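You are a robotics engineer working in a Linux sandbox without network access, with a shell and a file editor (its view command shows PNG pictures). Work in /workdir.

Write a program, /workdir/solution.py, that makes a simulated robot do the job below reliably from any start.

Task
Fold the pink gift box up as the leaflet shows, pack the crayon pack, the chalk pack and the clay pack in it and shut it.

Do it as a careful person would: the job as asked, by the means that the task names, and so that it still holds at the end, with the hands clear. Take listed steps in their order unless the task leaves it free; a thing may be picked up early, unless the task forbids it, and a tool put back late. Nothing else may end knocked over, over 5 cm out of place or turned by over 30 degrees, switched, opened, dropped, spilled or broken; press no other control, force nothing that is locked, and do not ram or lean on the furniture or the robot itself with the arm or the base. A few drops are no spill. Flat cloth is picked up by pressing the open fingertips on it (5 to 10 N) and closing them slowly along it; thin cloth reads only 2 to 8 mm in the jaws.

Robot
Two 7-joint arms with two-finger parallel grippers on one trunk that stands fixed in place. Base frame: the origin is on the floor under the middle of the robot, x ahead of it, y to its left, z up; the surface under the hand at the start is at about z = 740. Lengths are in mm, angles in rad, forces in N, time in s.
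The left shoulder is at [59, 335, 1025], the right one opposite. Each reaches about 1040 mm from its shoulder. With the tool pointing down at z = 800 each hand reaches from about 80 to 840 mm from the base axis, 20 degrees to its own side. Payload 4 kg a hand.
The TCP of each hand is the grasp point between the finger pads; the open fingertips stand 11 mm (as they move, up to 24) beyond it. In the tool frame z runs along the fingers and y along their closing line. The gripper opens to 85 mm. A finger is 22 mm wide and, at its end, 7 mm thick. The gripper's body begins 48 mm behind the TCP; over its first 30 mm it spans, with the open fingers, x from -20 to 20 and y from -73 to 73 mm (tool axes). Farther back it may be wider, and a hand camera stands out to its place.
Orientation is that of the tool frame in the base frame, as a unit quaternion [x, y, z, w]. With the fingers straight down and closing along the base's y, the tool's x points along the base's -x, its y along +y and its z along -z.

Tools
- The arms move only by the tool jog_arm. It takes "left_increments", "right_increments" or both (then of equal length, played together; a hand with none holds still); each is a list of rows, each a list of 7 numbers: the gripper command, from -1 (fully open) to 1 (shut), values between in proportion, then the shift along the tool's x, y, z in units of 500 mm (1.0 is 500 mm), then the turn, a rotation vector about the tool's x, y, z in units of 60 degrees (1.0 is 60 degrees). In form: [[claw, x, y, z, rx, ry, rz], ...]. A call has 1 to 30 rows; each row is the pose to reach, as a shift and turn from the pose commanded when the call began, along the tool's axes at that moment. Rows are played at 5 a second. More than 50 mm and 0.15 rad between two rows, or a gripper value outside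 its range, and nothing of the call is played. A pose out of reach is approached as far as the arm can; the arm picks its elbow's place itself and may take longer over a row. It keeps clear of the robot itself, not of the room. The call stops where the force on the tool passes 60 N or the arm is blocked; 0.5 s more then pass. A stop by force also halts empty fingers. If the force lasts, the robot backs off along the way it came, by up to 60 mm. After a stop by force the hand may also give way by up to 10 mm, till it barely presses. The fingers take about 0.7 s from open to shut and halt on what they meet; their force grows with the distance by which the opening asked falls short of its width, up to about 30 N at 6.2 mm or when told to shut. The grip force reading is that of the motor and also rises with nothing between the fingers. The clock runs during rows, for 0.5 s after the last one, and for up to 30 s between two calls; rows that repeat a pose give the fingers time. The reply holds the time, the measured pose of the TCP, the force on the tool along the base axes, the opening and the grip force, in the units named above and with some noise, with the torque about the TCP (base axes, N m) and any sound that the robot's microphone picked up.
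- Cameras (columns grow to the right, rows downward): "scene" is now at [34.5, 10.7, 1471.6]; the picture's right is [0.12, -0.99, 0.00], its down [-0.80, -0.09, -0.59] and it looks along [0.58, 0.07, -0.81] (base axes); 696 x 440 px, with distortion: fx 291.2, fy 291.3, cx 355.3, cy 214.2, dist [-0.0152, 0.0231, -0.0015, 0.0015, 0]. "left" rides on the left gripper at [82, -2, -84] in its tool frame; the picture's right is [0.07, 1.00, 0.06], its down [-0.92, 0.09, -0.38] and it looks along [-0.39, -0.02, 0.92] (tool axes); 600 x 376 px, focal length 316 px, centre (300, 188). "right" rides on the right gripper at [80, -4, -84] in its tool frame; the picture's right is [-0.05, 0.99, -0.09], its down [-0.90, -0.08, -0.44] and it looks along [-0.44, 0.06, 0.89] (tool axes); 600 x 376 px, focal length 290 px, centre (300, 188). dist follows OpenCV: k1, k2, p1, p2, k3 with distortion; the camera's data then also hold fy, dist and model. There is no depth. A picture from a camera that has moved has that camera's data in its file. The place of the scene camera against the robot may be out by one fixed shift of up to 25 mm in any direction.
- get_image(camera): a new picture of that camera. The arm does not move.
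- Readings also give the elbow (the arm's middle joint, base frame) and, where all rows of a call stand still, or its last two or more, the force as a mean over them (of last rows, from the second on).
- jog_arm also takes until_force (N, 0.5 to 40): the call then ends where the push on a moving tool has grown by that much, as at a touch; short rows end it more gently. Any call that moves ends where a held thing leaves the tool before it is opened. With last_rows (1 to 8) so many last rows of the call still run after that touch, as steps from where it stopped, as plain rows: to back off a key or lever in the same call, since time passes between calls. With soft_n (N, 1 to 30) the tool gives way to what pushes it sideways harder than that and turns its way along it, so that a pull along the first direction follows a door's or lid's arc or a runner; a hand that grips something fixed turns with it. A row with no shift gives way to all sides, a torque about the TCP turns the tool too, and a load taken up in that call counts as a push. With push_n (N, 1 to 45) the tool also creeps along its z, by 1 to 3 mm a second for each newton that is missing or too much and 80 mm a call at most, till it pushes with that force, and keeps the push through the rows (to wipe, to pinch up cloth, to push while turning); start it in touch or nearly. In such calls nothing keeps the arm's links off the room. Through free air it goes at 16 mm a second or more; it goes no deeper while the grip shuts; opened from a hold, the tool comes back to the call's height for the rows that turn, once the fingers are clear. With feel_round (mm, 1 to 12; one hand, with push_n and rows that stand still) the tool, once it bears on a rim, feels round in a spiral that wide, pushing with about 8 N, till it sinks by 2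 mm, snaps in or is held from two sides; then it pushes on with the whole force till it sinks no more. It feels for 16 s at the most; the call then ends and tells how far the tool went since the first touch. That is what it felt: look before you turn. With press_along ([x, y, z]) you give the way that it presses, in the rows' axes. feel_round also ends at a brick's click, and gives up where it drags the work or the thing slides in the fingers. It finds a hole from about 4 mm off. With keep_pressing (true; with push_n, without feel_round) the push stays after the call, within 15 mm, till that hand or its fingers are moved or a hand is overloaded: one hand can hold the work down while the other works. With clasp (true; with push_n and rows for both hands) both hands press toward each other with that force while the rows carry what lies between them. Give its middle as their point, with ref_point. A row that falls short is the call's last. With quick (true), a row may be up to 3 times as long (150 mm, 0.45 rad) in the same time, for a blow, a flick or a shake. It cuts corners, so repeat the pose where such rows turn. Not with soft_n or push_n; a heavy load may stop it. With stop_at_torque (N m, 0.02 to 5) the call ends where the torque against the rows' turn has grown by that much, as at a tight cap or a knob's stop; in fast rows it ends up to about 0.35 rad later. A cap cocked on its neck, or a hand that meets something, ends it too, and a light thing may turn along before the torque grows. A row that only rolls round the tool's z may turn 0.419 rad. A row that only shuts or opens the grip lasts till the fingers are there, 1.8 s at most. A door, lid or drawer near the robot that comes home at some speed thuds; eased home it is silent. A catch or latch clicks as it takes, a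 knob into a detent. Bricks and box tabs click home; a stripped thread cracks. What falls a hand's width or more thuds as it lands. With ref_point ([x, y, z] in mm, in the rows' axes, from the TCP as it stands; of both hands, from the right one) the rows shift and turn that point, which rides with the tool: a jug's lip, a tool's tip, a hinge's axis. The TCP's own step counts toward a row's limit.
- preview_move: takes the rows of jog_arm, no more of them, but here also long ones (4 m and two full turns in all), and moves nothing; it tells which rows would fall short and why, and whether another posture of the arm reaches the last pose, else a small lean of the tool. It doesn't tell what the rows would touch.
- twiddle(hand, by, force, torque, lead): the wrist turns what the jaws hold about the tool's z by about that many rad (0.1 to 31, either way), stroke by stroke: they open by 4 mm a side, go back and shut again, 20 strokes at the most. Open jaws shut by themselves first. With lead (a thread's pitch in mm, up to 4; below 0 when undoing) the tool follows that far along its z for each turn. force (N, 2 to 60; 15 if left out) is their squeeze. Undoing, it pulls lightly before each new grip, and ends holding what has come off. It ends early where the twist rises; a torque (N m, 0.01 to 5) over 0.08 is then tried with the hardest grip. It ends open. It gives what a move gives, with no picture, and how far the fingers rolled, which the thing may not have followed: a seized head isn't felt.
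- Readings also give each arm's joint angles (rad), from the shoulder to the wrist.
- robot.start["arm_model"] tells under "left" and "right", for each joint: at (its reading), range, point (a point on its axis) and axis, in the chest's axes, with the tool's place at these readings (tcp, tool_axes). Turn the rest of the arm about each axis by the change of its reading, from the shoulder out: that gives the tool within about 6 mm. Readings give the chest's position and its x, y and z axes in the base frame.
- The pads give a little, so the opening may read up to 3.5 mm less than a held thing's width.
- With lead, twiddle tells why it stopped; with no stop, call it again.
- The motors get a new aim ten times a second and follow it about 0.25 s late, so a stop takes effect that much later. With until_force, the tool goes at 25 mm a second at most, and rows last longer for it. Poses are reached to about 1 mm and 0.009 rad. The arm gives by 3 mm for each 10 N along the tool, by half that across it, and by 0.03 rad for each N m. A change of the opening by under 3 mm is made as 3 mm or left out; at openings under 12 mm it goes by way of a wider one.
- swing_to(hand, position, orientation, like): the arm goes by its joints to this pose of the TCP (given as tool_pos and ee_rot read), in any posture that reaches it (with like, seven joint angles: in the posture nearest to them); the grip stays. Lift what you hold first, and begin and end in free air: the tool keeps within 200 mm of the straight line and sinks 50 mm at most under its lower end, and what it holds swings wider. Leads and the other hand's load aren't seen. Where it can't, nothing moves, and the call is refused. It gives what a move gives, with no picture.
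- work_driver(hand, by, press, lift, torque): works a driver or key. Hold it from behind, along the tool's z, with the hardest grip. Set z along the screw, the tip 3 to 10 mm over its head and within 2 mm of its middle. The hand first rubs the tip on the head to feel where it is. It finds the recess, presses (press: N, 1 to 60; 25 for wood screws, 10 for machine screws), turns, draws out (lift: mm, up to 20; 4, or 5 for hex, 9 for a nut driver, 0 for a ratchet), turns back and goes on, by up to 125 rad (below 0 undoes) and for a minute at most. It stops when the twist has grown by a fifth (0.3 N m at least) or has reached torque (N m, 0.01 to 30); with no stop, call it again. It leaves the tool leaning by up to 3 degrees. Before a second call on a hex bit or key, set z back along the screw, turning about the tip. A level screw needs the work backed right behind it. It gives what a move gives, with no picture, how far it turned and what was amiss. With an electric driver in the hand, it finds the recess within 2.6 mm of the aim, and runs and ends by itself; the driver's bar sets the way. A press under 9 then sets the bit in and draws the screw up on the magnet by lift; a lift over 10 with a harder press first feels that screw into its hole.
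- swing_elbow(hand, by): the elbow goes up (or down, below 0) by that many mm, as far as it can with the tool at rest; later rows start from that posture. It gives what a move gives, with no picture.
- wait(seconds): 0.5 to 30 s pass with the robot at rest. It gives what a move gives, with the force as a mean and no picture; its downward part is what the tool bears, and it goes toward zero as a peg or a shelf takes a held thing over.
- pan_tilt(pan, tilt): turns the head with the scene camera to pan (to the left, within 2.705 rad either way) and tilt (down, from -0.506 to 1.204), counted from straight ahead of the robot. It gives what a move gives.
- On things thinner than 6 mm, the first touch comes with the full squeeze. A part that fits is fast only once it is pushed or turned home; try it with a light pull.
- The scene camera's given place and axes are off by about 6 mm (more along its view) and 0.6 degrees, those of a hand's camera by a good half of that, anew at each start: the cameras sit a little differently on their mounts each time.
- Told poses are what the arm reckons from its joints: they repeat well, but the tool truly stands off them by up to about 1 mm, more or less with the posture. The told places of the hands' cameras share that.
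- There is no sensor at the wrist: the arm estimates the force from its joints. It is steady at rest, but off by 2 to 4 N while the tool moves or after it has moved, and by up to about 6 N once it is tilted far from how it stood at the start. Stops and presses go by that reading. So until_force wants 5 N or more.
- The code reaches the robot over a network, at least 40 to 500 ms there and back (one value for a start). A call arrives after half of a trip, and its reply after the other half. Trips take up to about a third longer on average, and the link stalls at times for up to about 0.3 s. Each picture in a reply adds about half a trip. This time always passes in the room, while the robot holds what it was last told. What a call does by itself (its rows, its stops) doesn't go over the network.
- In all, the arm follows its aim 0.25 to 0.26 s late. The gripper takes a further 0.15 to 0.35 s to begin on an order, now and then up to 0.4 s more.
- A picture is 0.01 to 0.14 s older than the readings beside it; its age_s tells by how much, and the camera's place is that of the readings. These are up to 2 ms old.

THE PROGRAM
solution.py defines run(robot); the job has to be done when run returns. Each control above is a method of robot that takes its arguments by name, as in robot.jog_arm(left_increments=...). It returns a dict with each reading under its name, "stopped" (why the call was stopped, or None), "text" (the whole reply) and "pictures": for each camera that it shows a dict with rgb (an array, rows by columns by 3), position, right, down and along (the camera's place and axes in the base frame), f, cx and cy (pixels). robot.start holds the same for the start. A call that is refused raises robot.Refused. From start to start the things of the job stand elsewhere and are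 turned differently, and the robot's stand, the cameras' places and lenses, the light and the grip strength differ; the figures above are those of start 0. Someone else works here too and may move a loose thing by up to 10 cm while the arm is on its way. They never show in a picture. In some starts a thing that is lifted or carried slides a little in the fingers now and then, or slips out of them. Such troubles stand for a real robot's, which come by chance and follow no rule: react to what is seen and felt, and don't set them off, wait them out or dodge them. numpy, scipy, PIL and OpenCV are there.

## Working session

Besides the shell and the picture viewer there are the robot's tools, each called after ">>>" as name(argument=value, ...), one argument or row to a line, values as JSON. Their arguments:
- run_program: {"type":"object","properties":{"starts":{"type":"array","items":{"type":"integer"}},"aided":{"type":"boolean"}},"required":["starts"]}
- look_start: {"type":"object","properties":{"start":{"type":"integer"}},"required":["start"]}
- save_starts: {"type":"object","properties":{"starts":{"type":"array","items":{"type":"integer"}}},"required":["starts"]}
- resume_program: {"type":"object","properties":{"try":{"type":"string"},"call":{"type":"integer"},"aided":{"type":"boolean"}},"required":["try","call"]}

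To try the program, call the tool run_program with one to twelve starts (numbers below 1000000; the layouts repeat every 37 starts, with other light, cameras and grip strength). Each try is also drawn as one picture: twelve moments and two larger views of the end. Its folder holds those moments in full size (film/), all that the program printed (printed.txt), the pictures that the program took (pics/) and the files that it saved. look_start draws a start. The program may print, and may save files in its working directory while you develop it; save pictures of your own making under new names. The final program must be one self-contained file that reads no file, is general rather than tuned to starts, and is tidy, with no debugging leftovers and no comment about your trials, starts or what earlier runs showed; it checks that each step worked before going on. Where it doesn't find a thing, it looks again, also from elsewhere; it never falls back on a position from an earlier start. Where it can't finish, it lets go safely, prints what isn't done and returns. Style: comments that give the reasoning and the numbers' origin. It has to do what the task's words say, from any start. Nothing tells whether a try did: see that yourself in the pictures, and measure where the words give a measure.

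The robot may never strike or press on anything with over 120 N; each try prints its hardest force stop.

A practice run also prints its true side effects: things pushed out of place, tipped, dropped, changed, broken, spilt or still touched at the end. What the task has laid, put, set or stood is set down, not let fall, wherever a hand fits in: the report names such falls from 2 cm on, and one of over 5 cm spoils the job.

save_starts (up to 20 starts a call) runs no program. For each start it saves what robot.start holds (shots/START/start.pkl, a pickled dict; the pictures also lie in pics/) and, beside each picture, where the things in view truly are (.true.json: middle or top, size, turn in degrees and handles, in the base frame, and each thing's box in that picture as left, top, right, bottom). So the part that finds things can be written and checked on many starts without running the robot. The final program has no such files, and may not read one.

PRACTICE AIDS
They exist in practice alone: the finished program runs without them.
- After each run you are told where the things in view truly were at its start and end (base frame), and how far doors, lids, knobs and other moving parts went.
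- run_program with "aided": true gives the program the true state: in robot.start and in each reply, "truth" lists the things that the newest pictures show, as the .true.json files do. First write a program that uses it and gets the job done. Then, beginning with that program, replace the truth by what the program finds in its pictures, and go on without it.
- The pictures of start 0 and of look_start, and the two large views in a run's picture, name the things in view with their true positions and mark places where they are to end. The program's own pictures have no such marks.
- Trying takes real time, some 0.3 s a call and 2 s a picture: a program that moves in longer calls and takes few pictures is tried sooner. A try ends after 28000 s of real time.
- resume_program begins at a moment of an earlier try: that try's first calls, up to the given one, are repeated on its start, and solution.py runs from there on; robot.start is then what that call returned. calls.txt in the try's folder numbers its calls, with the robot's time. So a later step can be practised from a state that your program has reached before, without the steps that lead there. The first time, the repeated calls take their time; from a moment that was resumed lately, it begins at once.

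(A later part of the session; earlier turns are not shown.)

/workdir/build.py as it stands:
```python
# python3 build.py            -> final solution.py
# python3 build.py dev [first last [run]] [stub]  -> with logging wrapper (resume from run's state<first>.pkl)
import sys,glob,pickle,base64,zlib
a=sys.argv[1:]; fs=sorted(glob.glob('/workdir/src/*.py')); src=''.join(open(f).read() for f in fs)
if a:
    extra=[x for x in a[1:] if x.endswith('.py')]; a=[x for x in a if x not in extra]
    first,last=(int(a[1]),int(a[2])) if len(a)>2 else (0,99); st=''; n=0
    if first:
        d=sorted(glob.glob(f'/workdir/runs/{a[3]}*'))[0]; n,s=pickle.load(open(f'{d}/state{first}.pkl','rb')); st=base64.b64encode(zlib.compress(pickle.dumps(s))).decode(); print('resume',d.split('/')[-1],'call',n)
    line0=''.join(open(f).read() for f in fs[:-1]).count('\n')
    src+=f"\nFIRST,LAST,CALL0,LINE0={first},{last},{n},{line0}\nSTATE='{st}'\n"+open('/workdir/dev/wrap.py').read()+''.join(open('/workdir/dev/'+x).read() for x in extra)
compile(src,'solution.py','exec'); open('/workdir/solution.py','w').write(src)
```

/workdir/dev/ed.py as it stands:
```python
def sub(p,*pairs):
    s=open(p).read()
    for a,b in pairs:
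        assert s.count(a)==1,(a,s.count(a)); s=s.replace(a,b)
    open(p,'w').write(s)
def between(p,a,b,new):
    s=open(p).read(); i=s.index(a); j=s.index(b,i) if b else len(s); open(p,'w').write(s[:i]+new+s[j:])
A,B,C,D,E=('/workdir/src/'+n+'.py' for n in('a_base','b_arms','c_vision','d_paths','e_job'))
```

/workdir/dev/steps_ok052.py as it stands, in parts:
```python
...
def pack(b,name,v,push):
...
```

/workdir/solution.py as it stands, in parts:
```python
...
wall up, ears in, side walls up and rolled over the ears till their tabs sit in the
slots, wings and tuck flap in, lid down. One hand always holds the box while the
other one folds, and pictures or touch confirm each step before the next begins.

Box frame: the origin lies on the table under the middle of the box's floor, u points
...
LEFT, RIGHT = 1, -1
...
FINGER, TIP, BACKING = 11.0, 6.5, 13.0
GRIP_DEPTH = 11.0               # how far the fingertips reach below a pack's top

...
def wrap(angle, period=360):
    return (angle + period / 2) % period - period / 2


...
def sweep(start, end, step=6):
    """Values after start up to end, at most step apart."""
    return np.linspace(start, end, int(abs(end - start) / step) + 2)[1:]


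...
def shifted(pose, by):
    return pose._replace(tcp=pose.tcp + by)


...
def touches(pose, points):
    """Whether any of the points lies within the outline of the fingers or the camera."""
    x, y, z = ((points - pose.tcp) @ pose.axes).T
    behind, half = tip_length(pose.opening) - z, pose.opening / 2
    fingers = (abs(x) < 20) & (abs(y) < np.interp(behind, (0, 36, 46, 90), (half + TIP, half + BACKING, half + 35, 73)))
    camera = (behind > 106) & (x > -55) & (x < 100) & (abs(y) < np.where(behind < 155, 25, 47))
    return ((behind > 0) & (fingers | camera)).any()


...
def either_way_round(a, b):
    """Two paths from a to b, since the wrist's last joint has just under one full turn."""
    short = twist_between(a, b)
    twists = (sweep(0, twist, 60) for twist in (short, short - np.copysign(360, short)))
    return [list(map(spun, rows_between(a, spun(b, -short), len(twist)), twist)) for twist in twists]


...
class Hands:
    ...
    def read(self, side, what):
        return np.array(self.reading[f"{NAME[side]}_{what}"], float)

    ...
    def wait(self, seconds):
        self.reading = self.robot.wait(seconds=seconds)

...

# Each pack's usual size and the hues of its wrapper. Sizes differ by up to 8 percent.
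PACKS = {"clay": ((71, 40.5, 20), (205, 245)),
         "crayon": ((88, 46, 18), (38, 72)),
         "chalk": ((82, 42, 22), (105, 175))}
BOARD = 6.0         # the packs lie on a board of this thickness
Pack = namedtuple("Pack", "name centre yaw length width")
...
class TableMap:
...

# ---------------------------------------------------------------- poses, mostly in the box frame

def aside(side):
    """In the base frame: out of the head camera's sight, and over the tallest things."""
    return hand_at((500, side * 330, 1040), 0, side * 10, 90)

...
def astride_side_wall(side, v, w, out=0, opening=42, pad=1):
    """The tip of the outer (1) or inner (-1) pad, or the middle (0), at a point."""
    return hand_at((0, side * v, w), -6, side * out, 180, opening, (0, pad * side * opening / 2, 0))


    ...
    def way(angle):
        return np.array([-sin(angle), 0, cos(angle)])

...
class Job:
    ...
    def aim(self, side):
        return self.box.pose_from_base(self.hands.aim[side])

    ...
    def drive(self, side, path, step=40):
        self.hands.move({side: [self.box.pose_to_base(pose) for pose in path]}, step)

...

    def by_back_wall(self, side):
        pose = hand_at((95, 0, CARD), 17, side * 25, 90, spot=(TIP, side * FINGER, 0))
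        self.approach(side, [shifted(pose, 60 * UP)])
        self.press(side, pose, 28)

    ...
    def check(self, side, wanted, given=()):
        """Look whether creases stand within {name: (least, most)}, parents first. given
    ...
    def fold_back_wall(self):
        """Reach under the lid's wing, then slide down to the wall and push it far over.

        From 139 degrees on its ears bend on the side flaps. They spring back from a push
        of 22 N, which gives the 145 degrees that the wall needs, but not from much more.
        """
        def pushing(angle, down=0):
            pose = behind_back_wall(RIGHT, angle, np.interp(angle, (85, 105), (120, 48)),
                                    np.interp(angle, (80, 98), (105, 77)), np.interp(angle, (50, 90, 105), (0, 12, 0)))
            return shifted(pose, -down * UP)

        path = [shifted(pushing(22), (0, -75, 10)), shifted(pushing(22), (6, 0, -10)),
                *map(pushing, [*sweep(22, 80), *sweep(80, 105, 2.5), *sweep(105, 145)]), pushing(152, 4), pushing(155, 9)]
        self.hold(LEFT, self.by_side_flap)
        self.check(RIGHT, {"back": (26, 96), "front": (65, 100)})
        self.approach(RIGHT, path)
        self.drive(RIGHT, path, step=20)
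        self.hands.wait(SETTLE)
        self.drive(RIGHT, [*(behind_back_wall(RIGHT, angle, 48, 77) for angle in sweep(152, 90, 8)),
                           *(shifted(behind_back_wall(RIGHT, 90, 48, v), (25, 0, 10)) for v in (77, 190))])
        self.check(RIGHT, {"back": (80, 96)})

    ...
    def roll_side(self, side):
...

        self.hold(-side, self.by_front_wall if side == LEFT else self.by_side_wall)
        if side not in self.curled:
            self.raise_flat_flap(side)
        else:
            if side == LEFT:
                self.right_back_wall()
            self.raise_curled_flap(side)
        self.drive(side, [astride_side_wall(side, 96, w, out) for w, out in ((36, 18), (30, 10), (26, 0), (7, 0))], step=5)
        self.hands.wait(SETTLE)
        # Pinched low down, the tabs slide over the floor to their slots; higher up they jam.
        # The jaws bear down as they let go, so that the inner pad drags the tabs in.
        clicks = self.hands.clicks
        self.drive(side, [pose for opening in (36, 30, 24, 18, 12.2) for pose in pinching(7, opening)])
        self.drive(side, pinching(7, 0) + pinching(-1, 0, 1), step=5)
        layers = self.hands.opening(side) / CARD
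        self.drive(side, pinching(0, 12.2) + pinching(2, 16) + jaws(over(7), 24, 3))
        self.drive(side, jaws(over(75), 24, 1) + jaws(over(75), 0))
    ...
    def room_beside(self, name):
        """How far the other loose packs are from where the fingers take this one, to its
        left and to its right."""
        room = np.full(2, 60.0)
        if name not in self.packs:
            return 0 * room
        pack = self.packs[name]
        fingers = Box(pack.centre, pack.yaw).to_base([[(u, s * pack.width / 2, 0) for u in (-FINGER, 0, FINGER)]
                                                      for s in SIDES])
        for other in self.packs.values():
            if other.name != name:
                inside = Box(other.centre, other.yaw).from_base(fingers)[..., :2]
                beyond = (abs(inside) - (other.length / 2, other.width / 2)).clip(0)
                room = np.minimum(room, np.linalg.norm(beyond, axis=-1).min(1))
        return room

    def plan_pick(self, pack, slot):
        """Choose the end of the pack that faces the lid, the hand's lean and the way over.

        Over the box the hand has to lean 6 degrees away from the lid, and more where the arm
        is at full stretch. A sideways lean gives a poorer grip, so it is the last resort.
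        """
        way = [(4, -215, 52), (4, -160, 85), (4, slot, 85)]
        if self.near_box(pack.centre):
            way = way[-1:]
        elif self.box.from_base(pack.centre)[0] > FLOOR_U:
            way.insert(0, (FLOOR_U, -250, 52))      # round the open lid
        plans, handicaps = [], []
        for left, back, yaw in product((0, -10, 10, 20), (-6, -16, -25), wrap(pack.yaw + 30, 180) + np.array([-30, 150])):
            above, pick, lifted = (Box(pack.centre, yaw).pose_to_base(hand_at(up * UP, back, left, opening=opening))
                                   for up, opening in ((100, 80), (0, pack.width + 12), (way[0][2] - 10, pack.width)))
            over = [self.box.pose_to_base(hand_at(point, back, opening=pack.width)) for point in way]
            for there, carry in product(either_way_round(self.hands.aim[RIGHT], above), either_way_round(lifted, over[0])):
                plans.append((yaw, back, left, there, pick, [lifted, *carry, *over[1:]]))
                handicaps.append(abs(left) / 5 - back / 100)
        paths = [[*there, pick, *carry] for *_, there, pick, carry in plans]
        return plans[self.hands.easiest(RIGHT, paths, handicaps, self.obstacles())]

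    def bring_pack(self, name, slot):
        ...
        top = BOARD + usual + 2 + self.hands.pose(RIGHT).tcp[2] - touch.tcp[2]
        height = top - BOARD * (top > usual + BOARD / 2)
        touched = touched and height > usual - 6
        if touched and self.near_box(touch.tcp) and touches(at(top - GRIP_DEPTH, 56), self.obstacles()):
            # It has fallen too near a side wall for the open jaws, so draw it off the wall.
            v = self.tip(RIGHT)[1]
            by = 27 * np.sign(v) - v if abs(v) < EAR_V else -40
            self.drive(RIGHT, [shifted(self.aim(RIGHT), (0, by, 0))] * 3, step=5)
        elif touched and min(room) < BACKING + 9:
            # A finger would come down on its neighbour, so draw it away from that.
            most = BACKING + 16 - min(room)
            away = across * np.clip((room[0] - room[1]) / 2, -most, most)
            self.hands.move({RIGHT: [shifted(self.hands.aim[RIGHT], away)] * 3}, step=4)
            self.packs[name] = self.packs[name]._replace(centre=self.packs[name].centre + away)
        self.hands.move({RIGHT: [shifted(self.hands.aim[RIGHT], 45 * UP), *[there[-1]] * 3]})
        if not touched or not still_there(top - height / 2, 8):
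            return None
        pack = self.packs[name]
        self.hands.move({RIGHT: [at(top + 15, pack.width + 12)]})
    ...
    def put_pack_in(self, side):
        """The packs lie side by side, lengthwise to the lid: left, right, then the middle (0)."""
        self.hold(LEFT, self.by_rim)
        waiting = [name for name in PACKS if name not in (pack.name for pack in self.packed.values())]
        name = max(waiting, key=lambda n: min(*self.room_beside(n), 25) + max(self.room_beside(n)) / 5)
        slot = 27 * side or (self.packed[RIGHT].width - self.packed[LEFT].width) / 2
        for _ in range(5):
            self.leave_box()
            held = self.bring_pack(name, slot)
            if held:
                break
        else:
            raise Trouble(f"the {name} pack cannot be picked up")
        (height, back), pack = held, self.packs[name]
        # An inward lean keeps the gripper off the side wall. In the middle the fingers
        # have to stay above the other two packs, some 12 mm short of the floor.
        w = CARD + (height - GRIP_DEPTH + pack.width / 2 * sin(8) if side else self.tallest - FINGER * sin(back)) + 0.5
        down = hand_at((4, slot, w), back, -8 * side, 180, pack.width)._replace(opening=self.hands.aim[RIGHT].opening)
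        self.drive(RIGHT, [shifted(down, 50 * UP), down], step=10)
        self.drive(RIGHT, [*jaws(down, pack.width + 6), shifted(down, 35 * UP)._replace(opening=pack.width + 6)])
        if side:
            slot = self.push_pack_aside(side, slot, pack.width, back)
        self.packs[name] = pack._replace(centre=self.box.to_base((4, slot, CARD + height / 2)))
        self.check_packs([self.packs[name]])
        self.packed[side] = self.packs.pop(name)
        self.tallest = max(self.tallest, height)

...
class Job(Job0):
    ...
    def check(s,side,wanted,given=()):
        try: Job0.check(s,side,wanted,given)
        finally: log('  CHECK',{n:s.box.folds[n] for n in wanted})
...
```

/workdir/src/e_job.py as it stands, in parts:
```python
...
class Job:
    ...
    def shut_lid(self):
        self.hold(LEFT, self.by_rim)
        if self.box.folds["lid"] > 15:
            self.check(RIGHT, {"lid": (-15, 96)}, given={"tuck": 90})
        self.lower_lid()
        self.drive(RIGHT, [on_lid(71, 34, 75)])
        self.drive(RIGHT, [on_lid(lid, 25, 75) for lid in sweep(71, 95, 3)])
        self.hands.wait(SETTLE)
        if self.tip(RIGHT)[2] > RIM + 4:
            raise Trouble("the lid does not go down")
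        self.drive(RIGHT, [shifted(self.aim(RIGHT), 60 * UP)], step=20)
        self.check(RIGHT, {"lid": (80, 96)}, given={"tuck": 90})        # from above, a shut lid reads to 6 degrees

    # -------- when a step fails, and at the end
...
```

View /workdir/v/a.png

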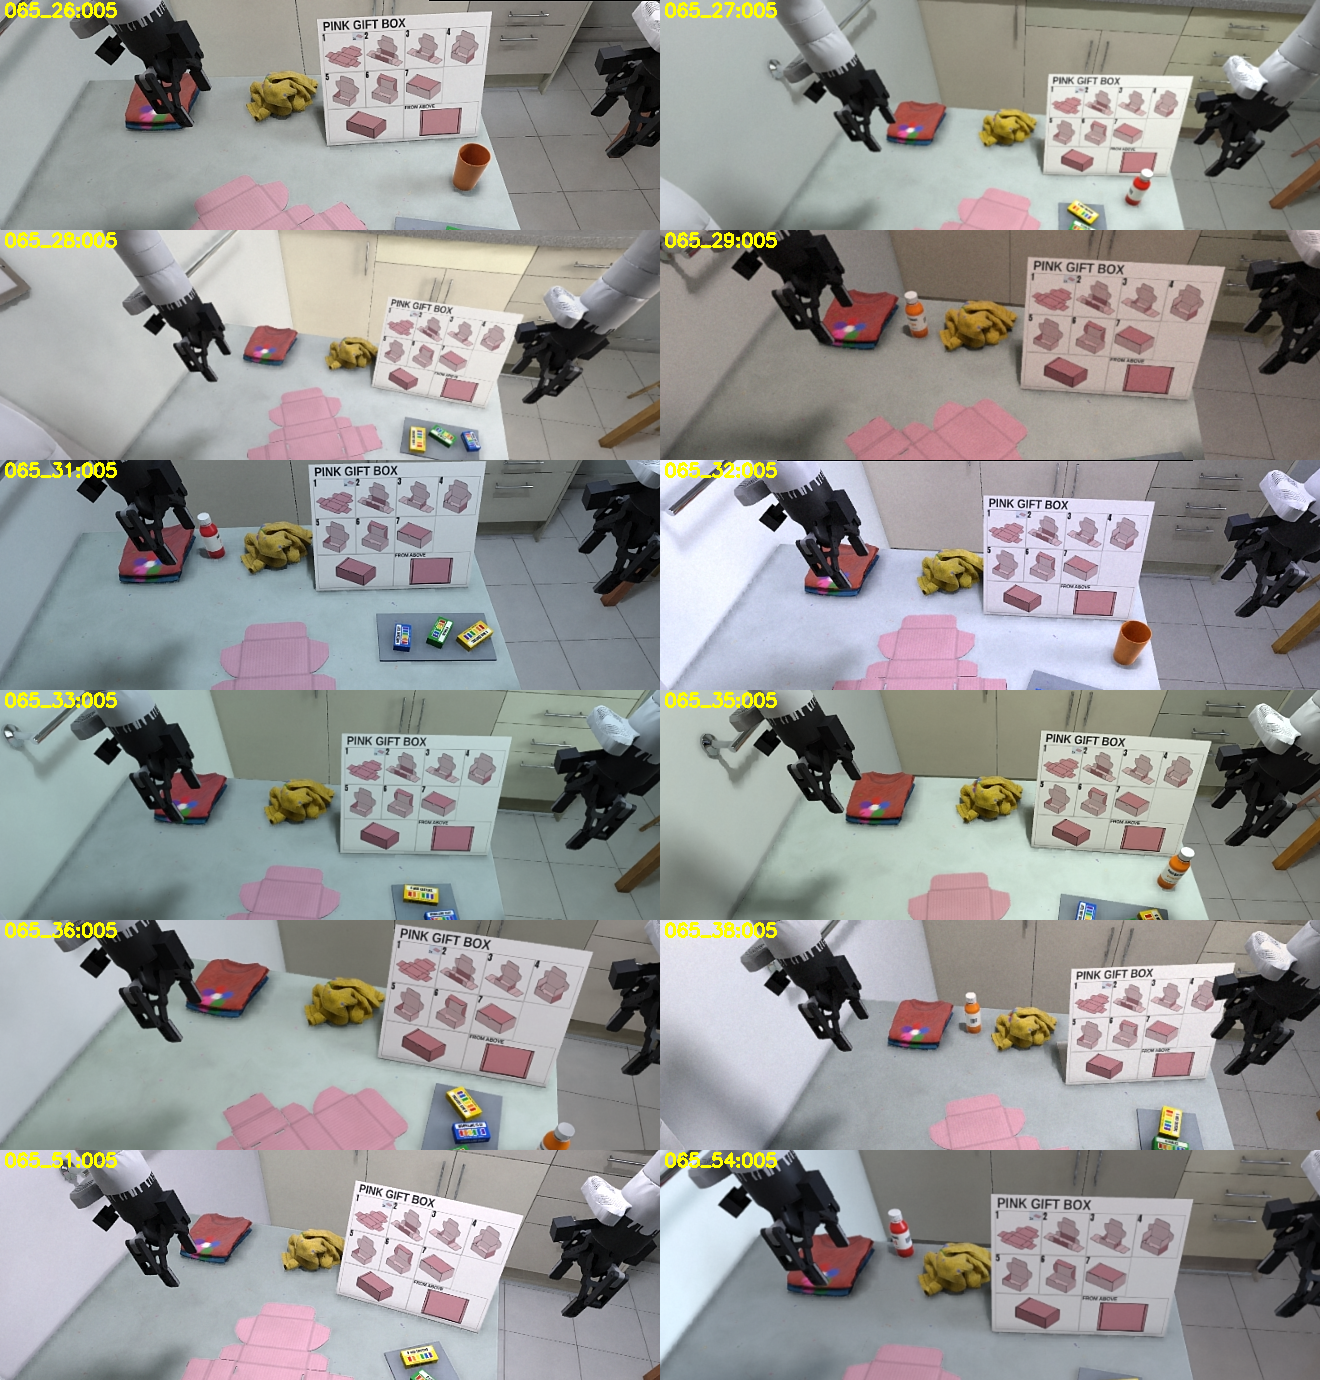

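```bash
cd /workdir && python3 - <<'EOF'
exec(open('dev/ed.py').read())
sub(A,("""slots, wings and tuck flap in, lid down. One hand always holds the box while the
other one folds, and pictures or touch confirm each step before the next begins.
""","""slots, wings and tuck flap in, lid down. The packs go in once the walls are locked,
since folded wings would bar the way. One hand always holds the box while the other
one works, and pictures or touch confirm each step before the next begins.
"""),
('''    """Whether any of the points lies within the outline of the fingers or the camera."""
''','''    """Whether any of the points lies within the outline of the fingers or the camera,
    as measured in pictures of the hand."""
'''))
sub(C,('''# Each pack's usual size and the hues of its wrapper. Sizes differ by up to 8 percent.
PACKS = {"clay": ((71, 40.5, 20), (205, 245)),
         "crayon": ((88, 46, 18), (38, 72)),
         "chalk": ((82, 42, 22), (105, 175))}
''','''# In the task's order: each pack's usual size, give or take 8 percent, and its wrapper's hues.
PACKS = {"crayon": ((88, 46, 18), (38, 72)),
         "chalk": ((82, 42, 22), (105, 175)),
         "clay": ((71, 40.5, 20), (205, 245))}
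'''))
sub(D,('''# ---------------------------------------------------------------- poses, mostly in the box frame
''','''# ---------------------------------------------------------------- poses, mostly in the box frame
# Bare lengths here and in the job's paths are points of the card (see blank_panels) plus
# room for the fingers (see touches). Each hand leans to its own side, by 25 degrees or
# more where both work close together, so that the wrists and their cameras stay apart.
'''))
sub(E,('''    def by_back_wall(self, side):
''','''    def by_back_wall(self, side):
        """Card on the table has a friction of 0.4, so this press holds against an 8 N push."""
'''),
('''        path = [shifted(pushing(22), (0, -75, 10)), shifted(pushing(22), (6, 0, -10)),
                *map(pushing, [*sweep(22, 80), *sweep(80, 105, 2.5), *sweep(105, 145)]), pushing(152, 4), pushing(155, 9)]
''','''        path = [shifted(pushing(22), (0, -75, 10)), shifted(pushing(22), (6, 0, -10)),
                *map(pushing, [*sweep(22, 80), *sweep(80, 105, 2.5), *sweep(105, 145)]),
                pushing(152, 4), pushing(155, 9)]
'''),
('''        self.drive(side, [astride_side_wall(side, 96, w, out) for w, out in ((36, 18), (30, 10), (26, 0), (7, 0))], step=5)
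''','''        rolling = [astride_side_wall(side, 96, w, out) for w, out in ((36, 18), (30, 10), (26, 0), (7, 0))]
        self.drive(side, rolling, step=5)
'''),
('''        room = np.full(2, 60.0)
        if name not in self.packs:
            return 0 * room
''','''        room = np.full(2, 60.0)
        if name not in self.packs:
            return room
'''),
('''        plans, handicaps = [], []
        for left, back, yaw in product((0, -10, 10, 20), (-6, -16, -25), wrap(pack.yaw + 30, 180) + np.array([-30, 150])):
''','''        here, plans, handicaps = self.hands.aim[RIGHT], [], []
        ends = wrap(pack.yaw + 30, 180) + np.array([-30, 150])
        for left, back, yaw in product((0, -10, 10, 20), (-6, -16, -25), ends):
'''),
('''product(either_way_round(self.hands.aim[RIGHT], above), either''','''product(either_way_round(here, above), either'''),
('''        elif touched and min(room) < BACKING + 9:
''','''        elif touched and min(room) < FINGER_ROOM:
'''),
('''most = BACKING + 16 - min(room)''','''most = FINGER_ROOM + 7 - min(room)'''),
('''        """The packs lie side by side, lengthwise to the lid: left, right, then the middle (0)."""
''','''        """The packs go side by side, lengthwise to the lid: left, right, then the middle (0).
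        They are taken in the task's order, but one that is hemmed in has to wait."""
'''),
('''key=lambda n: min(*self.room_beside(n), 25) + max(self.room_beside(n)) / 5)''','''key=lambda n: min(self.room_beside(n).mean(), FINGER_ROOM))'''),
('''        self.check(RIGHT, {"lid": (80, 96)}, given={"tuck": 90})        # from above, a shut lid reads to 6 degrees
''','''        # Seen from above, a shut lid reads up to 7 degrees low; one that springs up reads far less.
        self.check(RIGHT, {"lid": (80, 96)}, given={"tuck": 90})
'''))
sub(A,('''GRIP_DEPTH = 11.0 ''','''FINGER_ROOM = BACKING + 9       # beside a pack: the finger, 6 mm of play and 3 mm of error
GRIP_DEPTH = 11.0 '''))
EOF
awk 'length>120{print FILENAME":"FNR": "length}' src/*.py; python3 build.py && python3 -m pyflakes solution.py; python3 build.py dev
```

```text
python3.13: No module named pyflakes
```

>>> run_program(
  starts=[45,48,88,130,58,59,61,64,67,72,136,71],
  aided=true,
)

```text
start 45: the program ran to its end; ended at 745 s after 270 calls; force stops 0; side effects: none; picture: runs/066_start45/film.png
truly, at the start (base frame, mm): pink gift box middle [344.0, 165.0, 737.0], turned -70.0 degrees; crayon pack middle [439.0, -135.0, 750.0], turned 145.0 degrees; pink gift box inside top [348.0, 166.0, 738.0], turned -70.0 degrees; chalk pack middle [389.0, -171.0, 752.0], turned 141.0 degrees; clay pack middle [520.0, -111.0, 752.0], turned 124.0 degrees; gift board middle [452.0, -143.0, 738.0], turned 112.0 degrees; pink gift box lid middle [503.0, 222.0, 737.0], turned to -0.0 degrees (shut 90.0, open 0.0); pink gift box back wall middle [424.0, 194.0, 737.0], turned to -0.0 degrees (shut 90.0, open 0.0); pink gift box tuck flap middle [579.0, 249.0, 737.0], turned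 to -0.0 degrees (shut 90.0, open 0.0); pink gift box right lid wing middle [539.0, 125.0, 737.0], turned to 0.0 degrees (shut 90.0, open 0.0); pink gift box left lid wing middle [470.0, 319.0, 737.0], turned to 0.0 degrees (shut 90.0, open 0.0); pink gift box right inner wall middle [406.0, -11.0, 737.0], turned to 0.0 degrees (shut 90.0, open 0.0); pink gift box right back ear middle [462.0, 85.0, 737.0], turned to 0.0 degrees (shut 90.0, open 0.0); pink gift box left back ear middle [385.0, 301.0, 737.0], turned to 0.0 degrees (shut 90.0, open 0.0); box leaflet middle [795.0, -131.0, 868.0], turned -97.0 degrees; pink gift box right wall top middle [396.0, 19.0, 737.0], turned to 0.0 degrees (shut 90.0, open 0.0)
truly, at the end (base frame, mm): pink gift box middle [481.0, 211.0, 737.0], turned -93.0 degrees; crayon pack middle [485.0, 254.0, 747.0], turned 178.0 degrees; pink gift box inside top [485.0, 211.0, 738.0], turned -93.0 degrees; chalk pack middle [482.0, 167.0, 748.0], turned 176.0 degrees; clay pack middle [484.0, 209.0, 748.0], turned 177.0 degrees; pink gift box left wall top middle [486.0, 301.0, 795.0], turned to 89.9 degrees (shut 90.0, open 0.0); pink gift box left lid wing middle [486.0, 292.0, 771.0], turned to 92.0 degrees (shut 90.0, open 0.0); pink gift box left outer wall middle [486.0, 305.0, 766.0], turned to 89.5 degrees (shut 90.0, open 0.0); pink gift box left inner wall middle [486.0, 297.0, 766.0], turned to 89.4 degrees (shut 90.0, open 0.0); pink gift box lid middle [482.0, 211.0, 792.0], turned to 91.3 degrees (shut 90.0, open 0.0); pink gift box front wall middle [425.0, 214.0, 765.0], turned to 89.3 degrees (shut 90.0, open 0.0); pink gift box tuck flap middle [428.0, 214.0, 765.0], turned to 88.3 degrees (shut 90.0, open 0.0);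 pink gift box back wall middle [537.0, 208.0, 766.0], turned to 91.0 degrees (shut 90.0, open 0.0); pink gift box right wall top middle [477.0, 121.0, 795.0], turned to 93.0 degrees (shut 90.0, open 0.0); pink gift box right lid wing middle [478.0, 130.0, 771.0], turned to 93.4 degrees (shut 90.0, open 0.0); pink gift box right inner wall middle [477.0, 125.0, 766.0], turned to 86.3 degrees (shut 90.0, open 0.0)
truly, parts that move: pink gift box lid turns from 90 (shut) to 0 (open) degrees: -0 at the start, -6.2 to 91.3 on the way, 91.3 at the end; pink gift box back wall turns from 90 (shut) to 0 (open) degrees: -0 at the start, -0 to 141.2 on the way, 91 at the end; pink gift box tuck flap turns from 90 (shut) to 0 (open) degrees: -0 at the start, -0 to 109.5 on the way, 88.3 at the end; pink gift box right lid wing turns from 90 (shut) to 0 (open) degrees: 0 at the start, 0 to 157.5 on the way, 93.4 at the end; pink gift box left lid wing turns from 90 (shut) to 0 (open) degrees: 0 at the start, 0 to 155.9 on the way, 92 at the end; pink gift box right inner wall turns from 90 (shut) to 0 (open) degrees: 0 at the start, 0 to 107.4 on the way, 86.3 at the end; pink gift box right back ear turns from 90 (shut) to 0 (open) degrees: 0 at the start, -27.9 to 158.7 on the way, 89.5 at the end; pink gift box left back ear turns from 90 (shut) to 0 (open) degrees: 0 at the start, -27.8 to 157.5 on the way, 89.5 at the end
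The box is folded, packed and shut.

start 48: the program ran to its end; ended at 690 s after 283 calls; force stops 0; side effects: none; picture: runs/066_start48/film.png
truly, at the start (base frame, mm): pink gift box middle [534.0, 250.0, 732.0], turned -47.0 degrees; crayon pack middle [577.0, -165.0, 746.0], turned -156.0 degrees; pink gift box inside top [537.0, 253.0, 734.0], turned -47.0 degrees; chalk pack middle [582.0, -250.0, 748.0], turned -62.0 degrees; clay pack middle [520.0, -100.0, 748.0], turned -120.0 degrees; pink gift box left outer wall middle [451.0, 340.0, 732.0], turned to -0.0 degrees (shut 90.0, open 0.0); pink gift box left back ear middle [518.0, 392.0, 732.0], turned to 0.0 degrees (shut 90.0, open 0.0); pink gift box back wall middle [597.0, 309.0, 732.0], turned to -0.0 degrees (shut 90.0, open 0.0); pink gift box left wall top middle [429.0, 364.0, 732.0], turned to -0.0 degrees (shut 90.0, open 0.0); pink gift box left inner wall middle [407.0, 387.0, 732.0], turned to 0.0 degrees (shut 90.0, open 0.0); pink gift box left front ear middle [395.0, 277.0, 732.0], turned to -0.0 degrees (shut 90.0, open 0.0); pink gift box front wall middle [472.0, 192.0, 732.0], turned to 0.0 degrees (shut 90.0, open 0.0); pink gift box left lid wing middle [589.0, 442.0, 732.0], turned to 0.0 degrees (shut 90.0, open 0.0); pink gift box lid middle [658.0, 366.0, 732.0], turned to -0.0 degrees (shut 90.0, open 0.0); pink gift box right back ear middle [674.0, 224.0, 732.0], turned to 0.0 degrees (shut 90.0, open 0.0); pink gift box right outer wall middle [618.0, 161.0, 732.0], turned to -0.0 degrees (shut 90.0, open 0.0)
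truly, at the end (base frame, mm): pink gift box middle [462.0, 222.0, 732.0], turned -90.0 degrees; crayon pack middle [463.0, 266.0, 742.0], turned 179.0 degrees; pink gift box inside top [466.0, 222.0, 734.0], turned -90.0 degrees; chalk pack middle [464.0, 181.0, 744.0], turned -2.0 degrees; clay pack middle [463.0, 223.0, 744.0], turned 179.0 degrees; pink gift box left wall top middle [461.0, 312.0, 790.0], turned to 90.0 degrees (shut 90.0, open 0.0); pink gift box left lid wing middle [462.0, 303.0, 767.0], turned to 91.7 degrees (shut 90.0, open 0.0); pink gift box left outer wall middle [461.0, 315.0, 762.0], turned to 89.5 degrees (shut 90.0, open 0.0); pink gift box left inner wall middle [462.0, 308.0, 762.0], turned to 89.2 degrees (shut 90.0, open 0.0); pink gift box lid middle [463.0, 222.0, 788.0], turned to 91.3 degrees (shut 90.0, open 0.0); pink gift box front wall middle [405.0, 221.0, 761.0], turned to 89.3 degrees (shut 90.0, open 0.0); pink gift box tuck flap middle [408.0, 221.0, 760.0], turned to 88.3 degrees (shut 90.0, open 0.0); pink gift box back wall middle [518.0, 222.0, 762.0], turned to 91.0 degrees (shut 90.0, open 0.0); pink gift box right wall top middle [463.0, 132.0, 790.0], turned to 93.0 degrees (shut 90.0, open 0.0); pink gift box right lid wing middle [463.0, 140.0, 767.0], turned to 91.8 degrees (shut 90.0, open 0.0); pink gift box right inner wall middle [463.0, 135.0, 762.0], turned to 86.3 degrees (shut 90.0, open 0.0)
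truly, parts that move: pink gift box left outer wall turns from 90 (shut) to 0 (open) degrees: -0 at the start, -0 to 90.5 on the way, 89.5 at the end; pink gift box left back ear turns from 90 (shut) to 0 (open) degrees: 0 at the start, -29.7 to 155.1 on the way, 89.5 at the end; pink gift box back wall turns from 90 (shut) to 0 (open) degrees: -0 at the start, -0 to 141.3 on the way, 91 at the end; pink gift box left wall top turns from 90 (shut) to 0 (open) degrees: -0 at the start, -0.6 to 98 on the way, 90 at the end; pink gift box left inner wall turns from 90 (shut) to 0 (open) degrees: 0 at the start, 0 to 108.9 on the way, 89.2 at the end; pink gift box left front ear turns from 90 (shut) to 0 (open) degrees: -0 at the start, -6.7 to 159.9 on the way, 89.5 at the end; pink gift box front wall turns from 90 (shut) to 0 (open) degrees: 0 at the start, -0.6 to 139.4 on the way, 89.3 at the end; pink gift box left lid wing turns from 90 (shut) to 0 (open) degrees: 0 at the start, 0 to 156.7 on the way, 91.7 at the end
The box is folded, packed and shut.

start 88: the program ran to its end; ended at 679 s after 263 calls; force stops 0; side effects: none; picture: runs/066_start88/film.png
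truly, at the start (base frame, mm): pink gift box middle [455.0, 230.0, 743.0], turned -92.0 degrees; crayon pack middle [568.0, -146.0, 757.0], turned -71.0 degrees; pink gift box inside top [459.0, 230.0, 745.0], turned -92.0 degrees; chalk pack middle [482.0, -165.0, 759.0], turned -133.0 degrees; clay pack middle [394.0, -209.0, 758.0], turned 105.0 degrees; gift board middle [490.0, -175.0, 745.0], turned 111.0 degrees; pink gift box back wall middle [541.0, 226.0, 743.0], turned to -0.0 degrees (shut 90.0, open 0.0); pink gift box left outer wall middle [460.0, 352.0, 743.0], turned to -0.0 degrees (shut 90.0, open 0.0); pink gift box left back ear middle [544.0, 341.0, 743.0], turned to 0.0 degrees (shut 90.0, open 0.0); pink gift box front wall middle [370.0, 233.0, 743.0], turned to 0.0 degrees (shut 90.0, open 0.0); pink gift box left wall top middle [462.0, 384.0, 743.0], turned to 0.0 degrees (shut 90.0, open 0.0); pink gift box left front ear middle [376.0, 348.0, 743.0], turned to -0.0 degrees (shut 90.0, open 0.0); pink gift box lid middle [624.0, 223.0, 743.0], turned to -0.0 degrees (shut 90.0, open 0.0); pink gift box right outer wall middle [450.0, 107.0, 743.0], turned to -0.0 degrees (shut 90.0, open 0.0); pink gift box right back ear middle [534.0, 112.0, 743.0], turned to 0.0 degrees (shut 90.0, open 0.0); pink gift box left inner wall middle [463.0, 416.0, 743.0], turned to 0.0 degrees (shut 90.0, open 0.0)
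truly, at the end (base frame, mm): pink gift box middle [490.0, 171.0, 743.0], turned -91.0 degrees; crayon pack middle [491.0, 211.0, 754.0], turned -1.0 degrees; pink gift box inside top [494.0, 171.0, 745.0], turned -91.0 degrees; chalk pack middle [490.0, 129.0, 756.0], turned -3.0 degrees; clay pack middle [491.0, 170.0, 755.0], turned 179.0 degrees; pink gift box left wall top middle [490.0, 261.0, 802.0], turned to 88.6 degrees (shut 90.0, open 0.0); pink gift box left lid wing middle [491.0, 252.0, 778.0], turned to 92.0 degrees (shut 90.0, open 0.0); pink gift box left outer wall middle [490.0, 265.0, 773.0], turned to 89.5 degrees (shut 90.0, open 0.0); pink gift box left inner wall middle [490.0, 258.0, 773.0], turned to 90.7 degrees (shut 90.0, open 0.0); pink gift box lid middle [490.0, 171.0, 799.0], turned to 91.2 degrees (shut 90.0, open 0.0); pink gift box front wall middle [433.0, 172.0, 772.0], turned to 89.3 degrees (shut 90.0, open 0.0); pink gift box tuck flap middle [436.0, 172.0, 771.0], turned to 88.3 degrees (shut 90.0, open 0.0); pink gift box back wall middle [545.0, 171.0, 773.0], turned to 91.0 degrees (shut 90.0, open 0.0); pink gift box right wall top middle [489.0, 81.0, 801.0], turned to 90.9 degrees (shut 90.0, open 0.0); pink gift box right lid wing middle [489.0, 89.0, 778.0], turned to 90.7 degrees (shut 90.0, open 0.0); pink gift box right inner wall middle [489.0, 85.0, 773.0], turned to 88.4 degrees (shut 90.0, open 0.0)
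truly, parts that move: pink gift box back wall turns from 90 (shut) to 0 (open) degrees: -0 at the start, -0 to 148.3 on the way, 91 at the end; pink gift box left outer wall turns from 90 (shut) to 0 (open) degrees: -0 at the start, -0 to 90.5 on the way, 89.5 at the end; pink gift box left back ear turns from 90 (shut) to 0 (open) degrees: 0 at the start, -28.6 to 156.9 on the way, 89.5 at the end; pink gift box front wall turns from 90 (shut) to 0 (open) degrees: 0 at the start, 0 to 139.6 on the way, 89.3 at the end; pink gift box left wall top turns from 90 (shut) to 0 (open) degrees: 0 at the start, -0.6 to 97.9 on the way, 88.6 at the end; pink gift box left front ear turns from 90 (shut) to 0 (open) degrees: -0 at the start, -6.7 to 160.7 on the way, 89.5 at the end; pink gift box lid turns from 90 (shut) to 0 (open) degrees: -0 at the start, -4.5 to 91.3 on the way, 91.2 at the end; pink gift box right outer wall turns from 90 (shut) to 0 (open) degrees: -0 at the start, -0 to 90.5 on the way, 89.5 at the end
The box is folded, packed and shut.

start 130: the program ran to its end; ended at 811 s after 360 calls; force stops 0; side effects: chalk pack was let fall 5 cm into its place; picture: runs/066_start130/film.png
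truly, at the start (base frame, mm): pink gift box middle [383.0, 425.0, 734.0], turned -1.0 degrees; crayon pack middle [547.0, -49.0, 748.0], turned -4.0 degrees; pink gift box inside top [383.0, 429.0, 736.0], turned -1.0 degrees; chalk pack middle [565.0, 94.0, 748.0], turned -85.0 degrees; clay pack middle [575.0, 8.0, 748.0], turned 176.0 degrees; pink gift box right back ear middle [499.0, 508.0, 734.0], turned to 0.0 degrees (shut 90.0, open 0.0); pink gift box right outer wall middle [505.0, 424.0, 734.0], turned to -0.0 degrees (shut 90.0, open 0.0); pink gift box right wall top middle [538.0, 424.0, 734.0], turned to 0.0 degrees (shut 90.0, open 0.0); pink gift box right inner wall middle [569.0, 423.0, 734.0], turned to 0.0 degrees (shut 90.0, open 0.0); pink gift box back wall middle [384.0, 511.0, 734.0], turned to -0.0 degrees (shut 90.0, open 0.0); pink gift box right front ear middle [497.0, 340.0, 734.0], turned to -0.0 degrees (shut 90.0, open 0.0); pink gift box right lid wing middle [488.0, 595.0, 734.0], turned to 0.0 degrees (shut 90.0, open 0.0); red paint bottle middle [753.0, -127.0, 796.0], turned 171.0 degrees; pink gift box front wall middle [382.0, 340.0, 734.0], turned to 0.0 degrees (shut 90.0, open 0.0); pink gift box lid middle [385.0, 595.0, 734.0], turned to -0.0 degrees (shut 90.0, open 0.0); pink gift box left back ear middle [269.0, 511.0, 734.0], turned to 0.0 degrees (shut 90.0, open 0.0)
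truly, at the end (base frame, mm): pink gift box middle [434.0, 318.0, 734.0], turned -91.0 degrees; crayon pack middle [435.0, 360.0, 745.0], turned 0.0 degrees; pink gift box inside top [438.0, 318.0, 736.0], turned -91.0 degrees; chalk pack middle [435.0, 266.0, 746.0], turned -1.0 degrees; clay pack middle [434.0, 314.0, 746.0], turned 180.0 degrees; pink gift box left wall top middle [435.0, 408.0, 792.0], turned to 89.4 degrees (shut 90.0, open 0.0); pink gift box left lid wing middle [435.0, 399.0, 769.0], turned to 93.8 degrees (shut 90.0, open 0.0); pink gift box left outer wall middle [435.0, 412.0, 763.0], turned to 89.5 degrees (shut 90.0, open 0.0); pink gift box left inner wall middle [434.0, 405.0, 764.0], turned to 89.9 degrees (shut 90.0, open 0.0); pink gift box lid middle [434.0, 318.0, 790.0], turned to 91.1 degrees (shut 90.0, open 0.0); pink gift box front wall middle [377.0, 319.0, 763.0], turned to 89.2 degrees (shut 90.0, open 0.0); pink gift box tuck flap middle [380.0, 319.0, 762.0], turned to 88.4 degrees (shut 90.0, open 0.0); pink gift box back wall middle [490.0, 318.0, 763.0], turned to 91.2 degrees (shut 90.0, open 0.0); pink gift box right wall top middle [433.0, 228.0, 792.0], turned to 87.8 degrees (shut 90.0, open 0.0); pink gift box right lid wing middle [433.0, 238.0, 769.0], turned to 94.5 degrees (shut 90.0, open 0.0); pink gift box right inner wall middle [433.0, 232.0, 764.0], turned to 91.5 degrees (shut 90.0, open 0.0)
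truly, parts that move: pink gift box right back ear turns from 90 (shut) to 0 (open) degrees: 0 at the start, -28.1 to 161.3 on the way, 89.5 at the end; pink gift box right outer wall turns from 90 (shut) to 0 (open) degrees: -0 at the start, -1.2 to 90.6 on the way, 89.5 at the end; pink gift box right wall top turns from 90 (shut) to 0 (open) degrees: 0 at the start, -1.5 to 98.3 on the way, 87.8 at the end; pink gift box right inner wall turns from 90 (shut) to 0 (open) degrees: 0 at the start, -1.5 to 109.1 on the way, 91.5 at the end; pink gift box back wall turns from 90 (shut) to 0 (open) degrees: -0 at the start, -0 to 140.9 on the way, 91.2 at the end; pink gift box right front ear turns from 90 (shut) to 0 (open) degrees: -0 at the start, -6.7 to 157.9 on the way, 89.5 at the end; pink gift box right lid wing turns from 90 (shut) to 0 (open) degrees: 0 at the start, 0 to 158.5 on the way, 94.5 at the end; pink gift box front wall turns from 90 (shut) to 0 (open) degrees: 0 at the start, -9.3 to 139.3 on the way, 89.2 at the end
Trying again: the front wall did not come up.
The box is folded, packed and shut.

start 58: the program ran to its end; ended at 789 s after 273 calls; force stops 0; side effects: none; picture: runs/066_start58/film.png
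truly, at the start (base frame, mm): pink gift box middle [426.0, 172.0, 733.0], turned -94.0 degrees; crayon pack middle [531.0, -148.0, 748.0], turned -76.0 degrees; pink gift box inside top [430.0, 172.0, 735.0], turned -94.0 degrees; chalk pack middle [601.0, -102.0, 750.0], turned 49.0 degrees; clay pack middle [452.0, -177.0, 749.0], turned 110.0 degrees; pink gift box left back ear middle [518.0, 280.0, 733.0], turned to 0.0 degrees (shut 90.0, open 0.0); pink gift box back wall middle [511.0, 166.0, 733.0], turned to -0.0 degrees (shut 90.0, open 0.0); pink gift box left outer wall middle [435.0, 294.0, 733.0], turned to -0.0 degrees (shut 90.0, open 0.0); gift board middle [533.0, -136.0, 735.0], turned 108.0 degrees; pink gift box left lid wing middle [603.0, 263.0, 733.0], turned to 0.0 degrees (shut 90.0, open 0.0); pink gift box left wall top middle [437.0, 326.0, 733.0], turned to 0.0 degrees (shut 90.0, open 0.0); pink gift box lid middle [595.0, 160.0, 733.0], turned to -0.0 degrees (shut 90.0, open 0.0); pink gift box left inner wall middle [439.0, 358.0, 733.0], turned to 0.0 degrees (shut 90.0, open 0.0); pink gift box left front ear middle [350.0, 293.0, 733.0], turned to -0.0 degrees (shut 90.0, open 0.0); pink gift box front wall middle [341.0, 178.0, 733.0], turned to 0.0 degrees (shut 90.0, open 0.0); pink gift box right back ear middle [502.0, 51.0, 733.0], turned to 0.0 degrees (shut 90.0, open 0.0)
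truly, at the end (base frame, mm): pink gift box middle [469.0, 184.0, 733.0], turned -89.0 degrees; crayon pack middle [465.0, 226.0, 744.0], turned 4.0 degrees; pink gift box inside top [473.0, 184.0, 735.0], turned -89.0 degrees; chalk pack middle [470.0, 135.0, 746.0], turned 180.0 degrees; clay pack middle [468.0, 183.0, 746.0], turned -179.0 degrees; pink gift box left wall top middle [467.0, 274.0, 791.0], turned to 93.0 degrees (shut 90.0, open 0.0); pink gift box left lid wing middle [468.0, 265.0, 768.0], turned to 94.3 degrees (shut 90.0, open 0.0); pink gift box left outer wall middle [467.0, 278.0, 763.0], turned to 89.5 degrees (shut 90.0, open 0.0); pink gift box left inner wall middle [467.0, 270.0, 763.0], turned to 86.3 degrees (shut 90.0, open 0.0); pink gift box lid middle [470.0, 184.0, 789.0], turned to 91.2 degrees (shut 90.0, open 0.0); pink gift box tuck flap middle [415.0, 183.0, 762.0], turned to 88.4 degrees (shut 90.0, open 0.0); pink gift box front wall middle [412.0, 183.0, 762.0], turned to 89.3 degrees (shut 90.0, open 0.0); pink gift box back wall middle [525.0, 185.0, 763.0], turned to 91.1 degrees (shut 90.0, open 0.0); pink gift box right wall top middle [471.0, 94.0, 792.0], turned to 88.0 degrees (shut 90.0, open 0.0); pink gift box right lid wing middle [471.0, 103.0, 768.0], turned to 92.4 degrees (shut 90.0, open 0.0); pink gift box right inner wall middle [471.0, 98.0, 763.0], turned to 91.3 degrees (shut 90.0, open 0.0)
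truly, parts that move: pink gift box left back ear turns from 90 (shut) to 0 (open) degrees: 0 at the start, -27.8 to 153.2 on the way, 89.5 at the end; pink gift box back wall turns from 90 (shut) to 0 (open) degrees: -0 at the start, -0 to 147.6 on the way, 91.1 at the end; pink gift box left outer wall turns from 90 (shut) to 0 (open) degrees: -0 at the start, -0.1 to 90.7 on the way, 89.5 at the end; pink gift box left lid wing turns from 90 (shut) to 0 (open) degrees: 0 at the start, 0 to 158 on the way, 94.3 at the end; pink gift box left wall top turns from 90 (shut) to 0 (open) degrees: 0 at the start, -0.6 to 97.7 on the way, 93 at the end; pink gift box lid turns from 90 (shut) to 0 (open) degrees: -0 at the start, -6.7 to 91.2 on the way, 91.2 at the end; pink gift box left inner wall turns from 90 (shut) to 0 (open) degrees: 0 at the start, 0 to 99.2 on the way, 86.3 at the end; pink gift box left front ear turns from 90 (shut) to 0 (open) degrees: -0 at the start, -6.2 to 166.9 on the way, 89.8 at the end
The box is folded, packed and shut.

start 59: the program ran to its end; ended at 699 s after 281 calls; force stops 0; side effects: none; picture: runs/066_start59/film.png
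truly, at the start (base frame, mm): pink gift box middle [412.0, 278.0, 732.0], turned -144.0 degrees; crayon pack middle [523.0, -232.0, 745.0], turned -162.0 degrees; pink gift box inside top [414.0, 275.0, 733.0], turned -144.0 degrees; chalk pack middle [485.0, -132.0, 747.0], turned -140.0 degrees; clay pack middle [429.0, -79.0, 746.0], turned -63.0 degrees; pink gift box back wall middle [462.0, 209.0, 732.0], turned to -0.0 degrees (shut 90.0, open 0.0); pink gift box left back ear middle [554.0, 278.0, 732.0], turned to 0.0 degrees (shut 90.0, open 0.0); pink gift box left outer wall middle [511.0, 350.0, 732.0], turned to -0.0 degrees (shut 90.0, open 0.0); gift board middle [491.0, -152.0, 733.0], turned 30.0 degrees; pink gift box lid middle [512.0, 141.0, 732.0], turned to -0.0 degrees (shut 90.0, open 0.0); pink gift box left lid wing middle [596.0, 202.0, 732.0], turned to 0.0 degrees (shut 90.0, open 0.0); pink gift box left wall top middle [537.0, 370.0, 732.0], turned to 0.0 degrees (shut 90.0, open 0.0); pink gift box front wall middle [361.0, 347.0, 732.0], turned to 0.0 degrees (shut 90.0, open 0.0); pink gift box right back ear middle [369.0, 142.0, 732.0], turned to 0.0 degrees (shut 90.0, open 0.0); pink gift box left inner wall middle [562.0, 388.0, 732.0], turned to 0.0 degrees (shut 90.0, open 0.0); pink gift box left front ear middle [455.0, 414.0, 732.0], turned to -0.0 degrees (shut 90.0, open 0.0)
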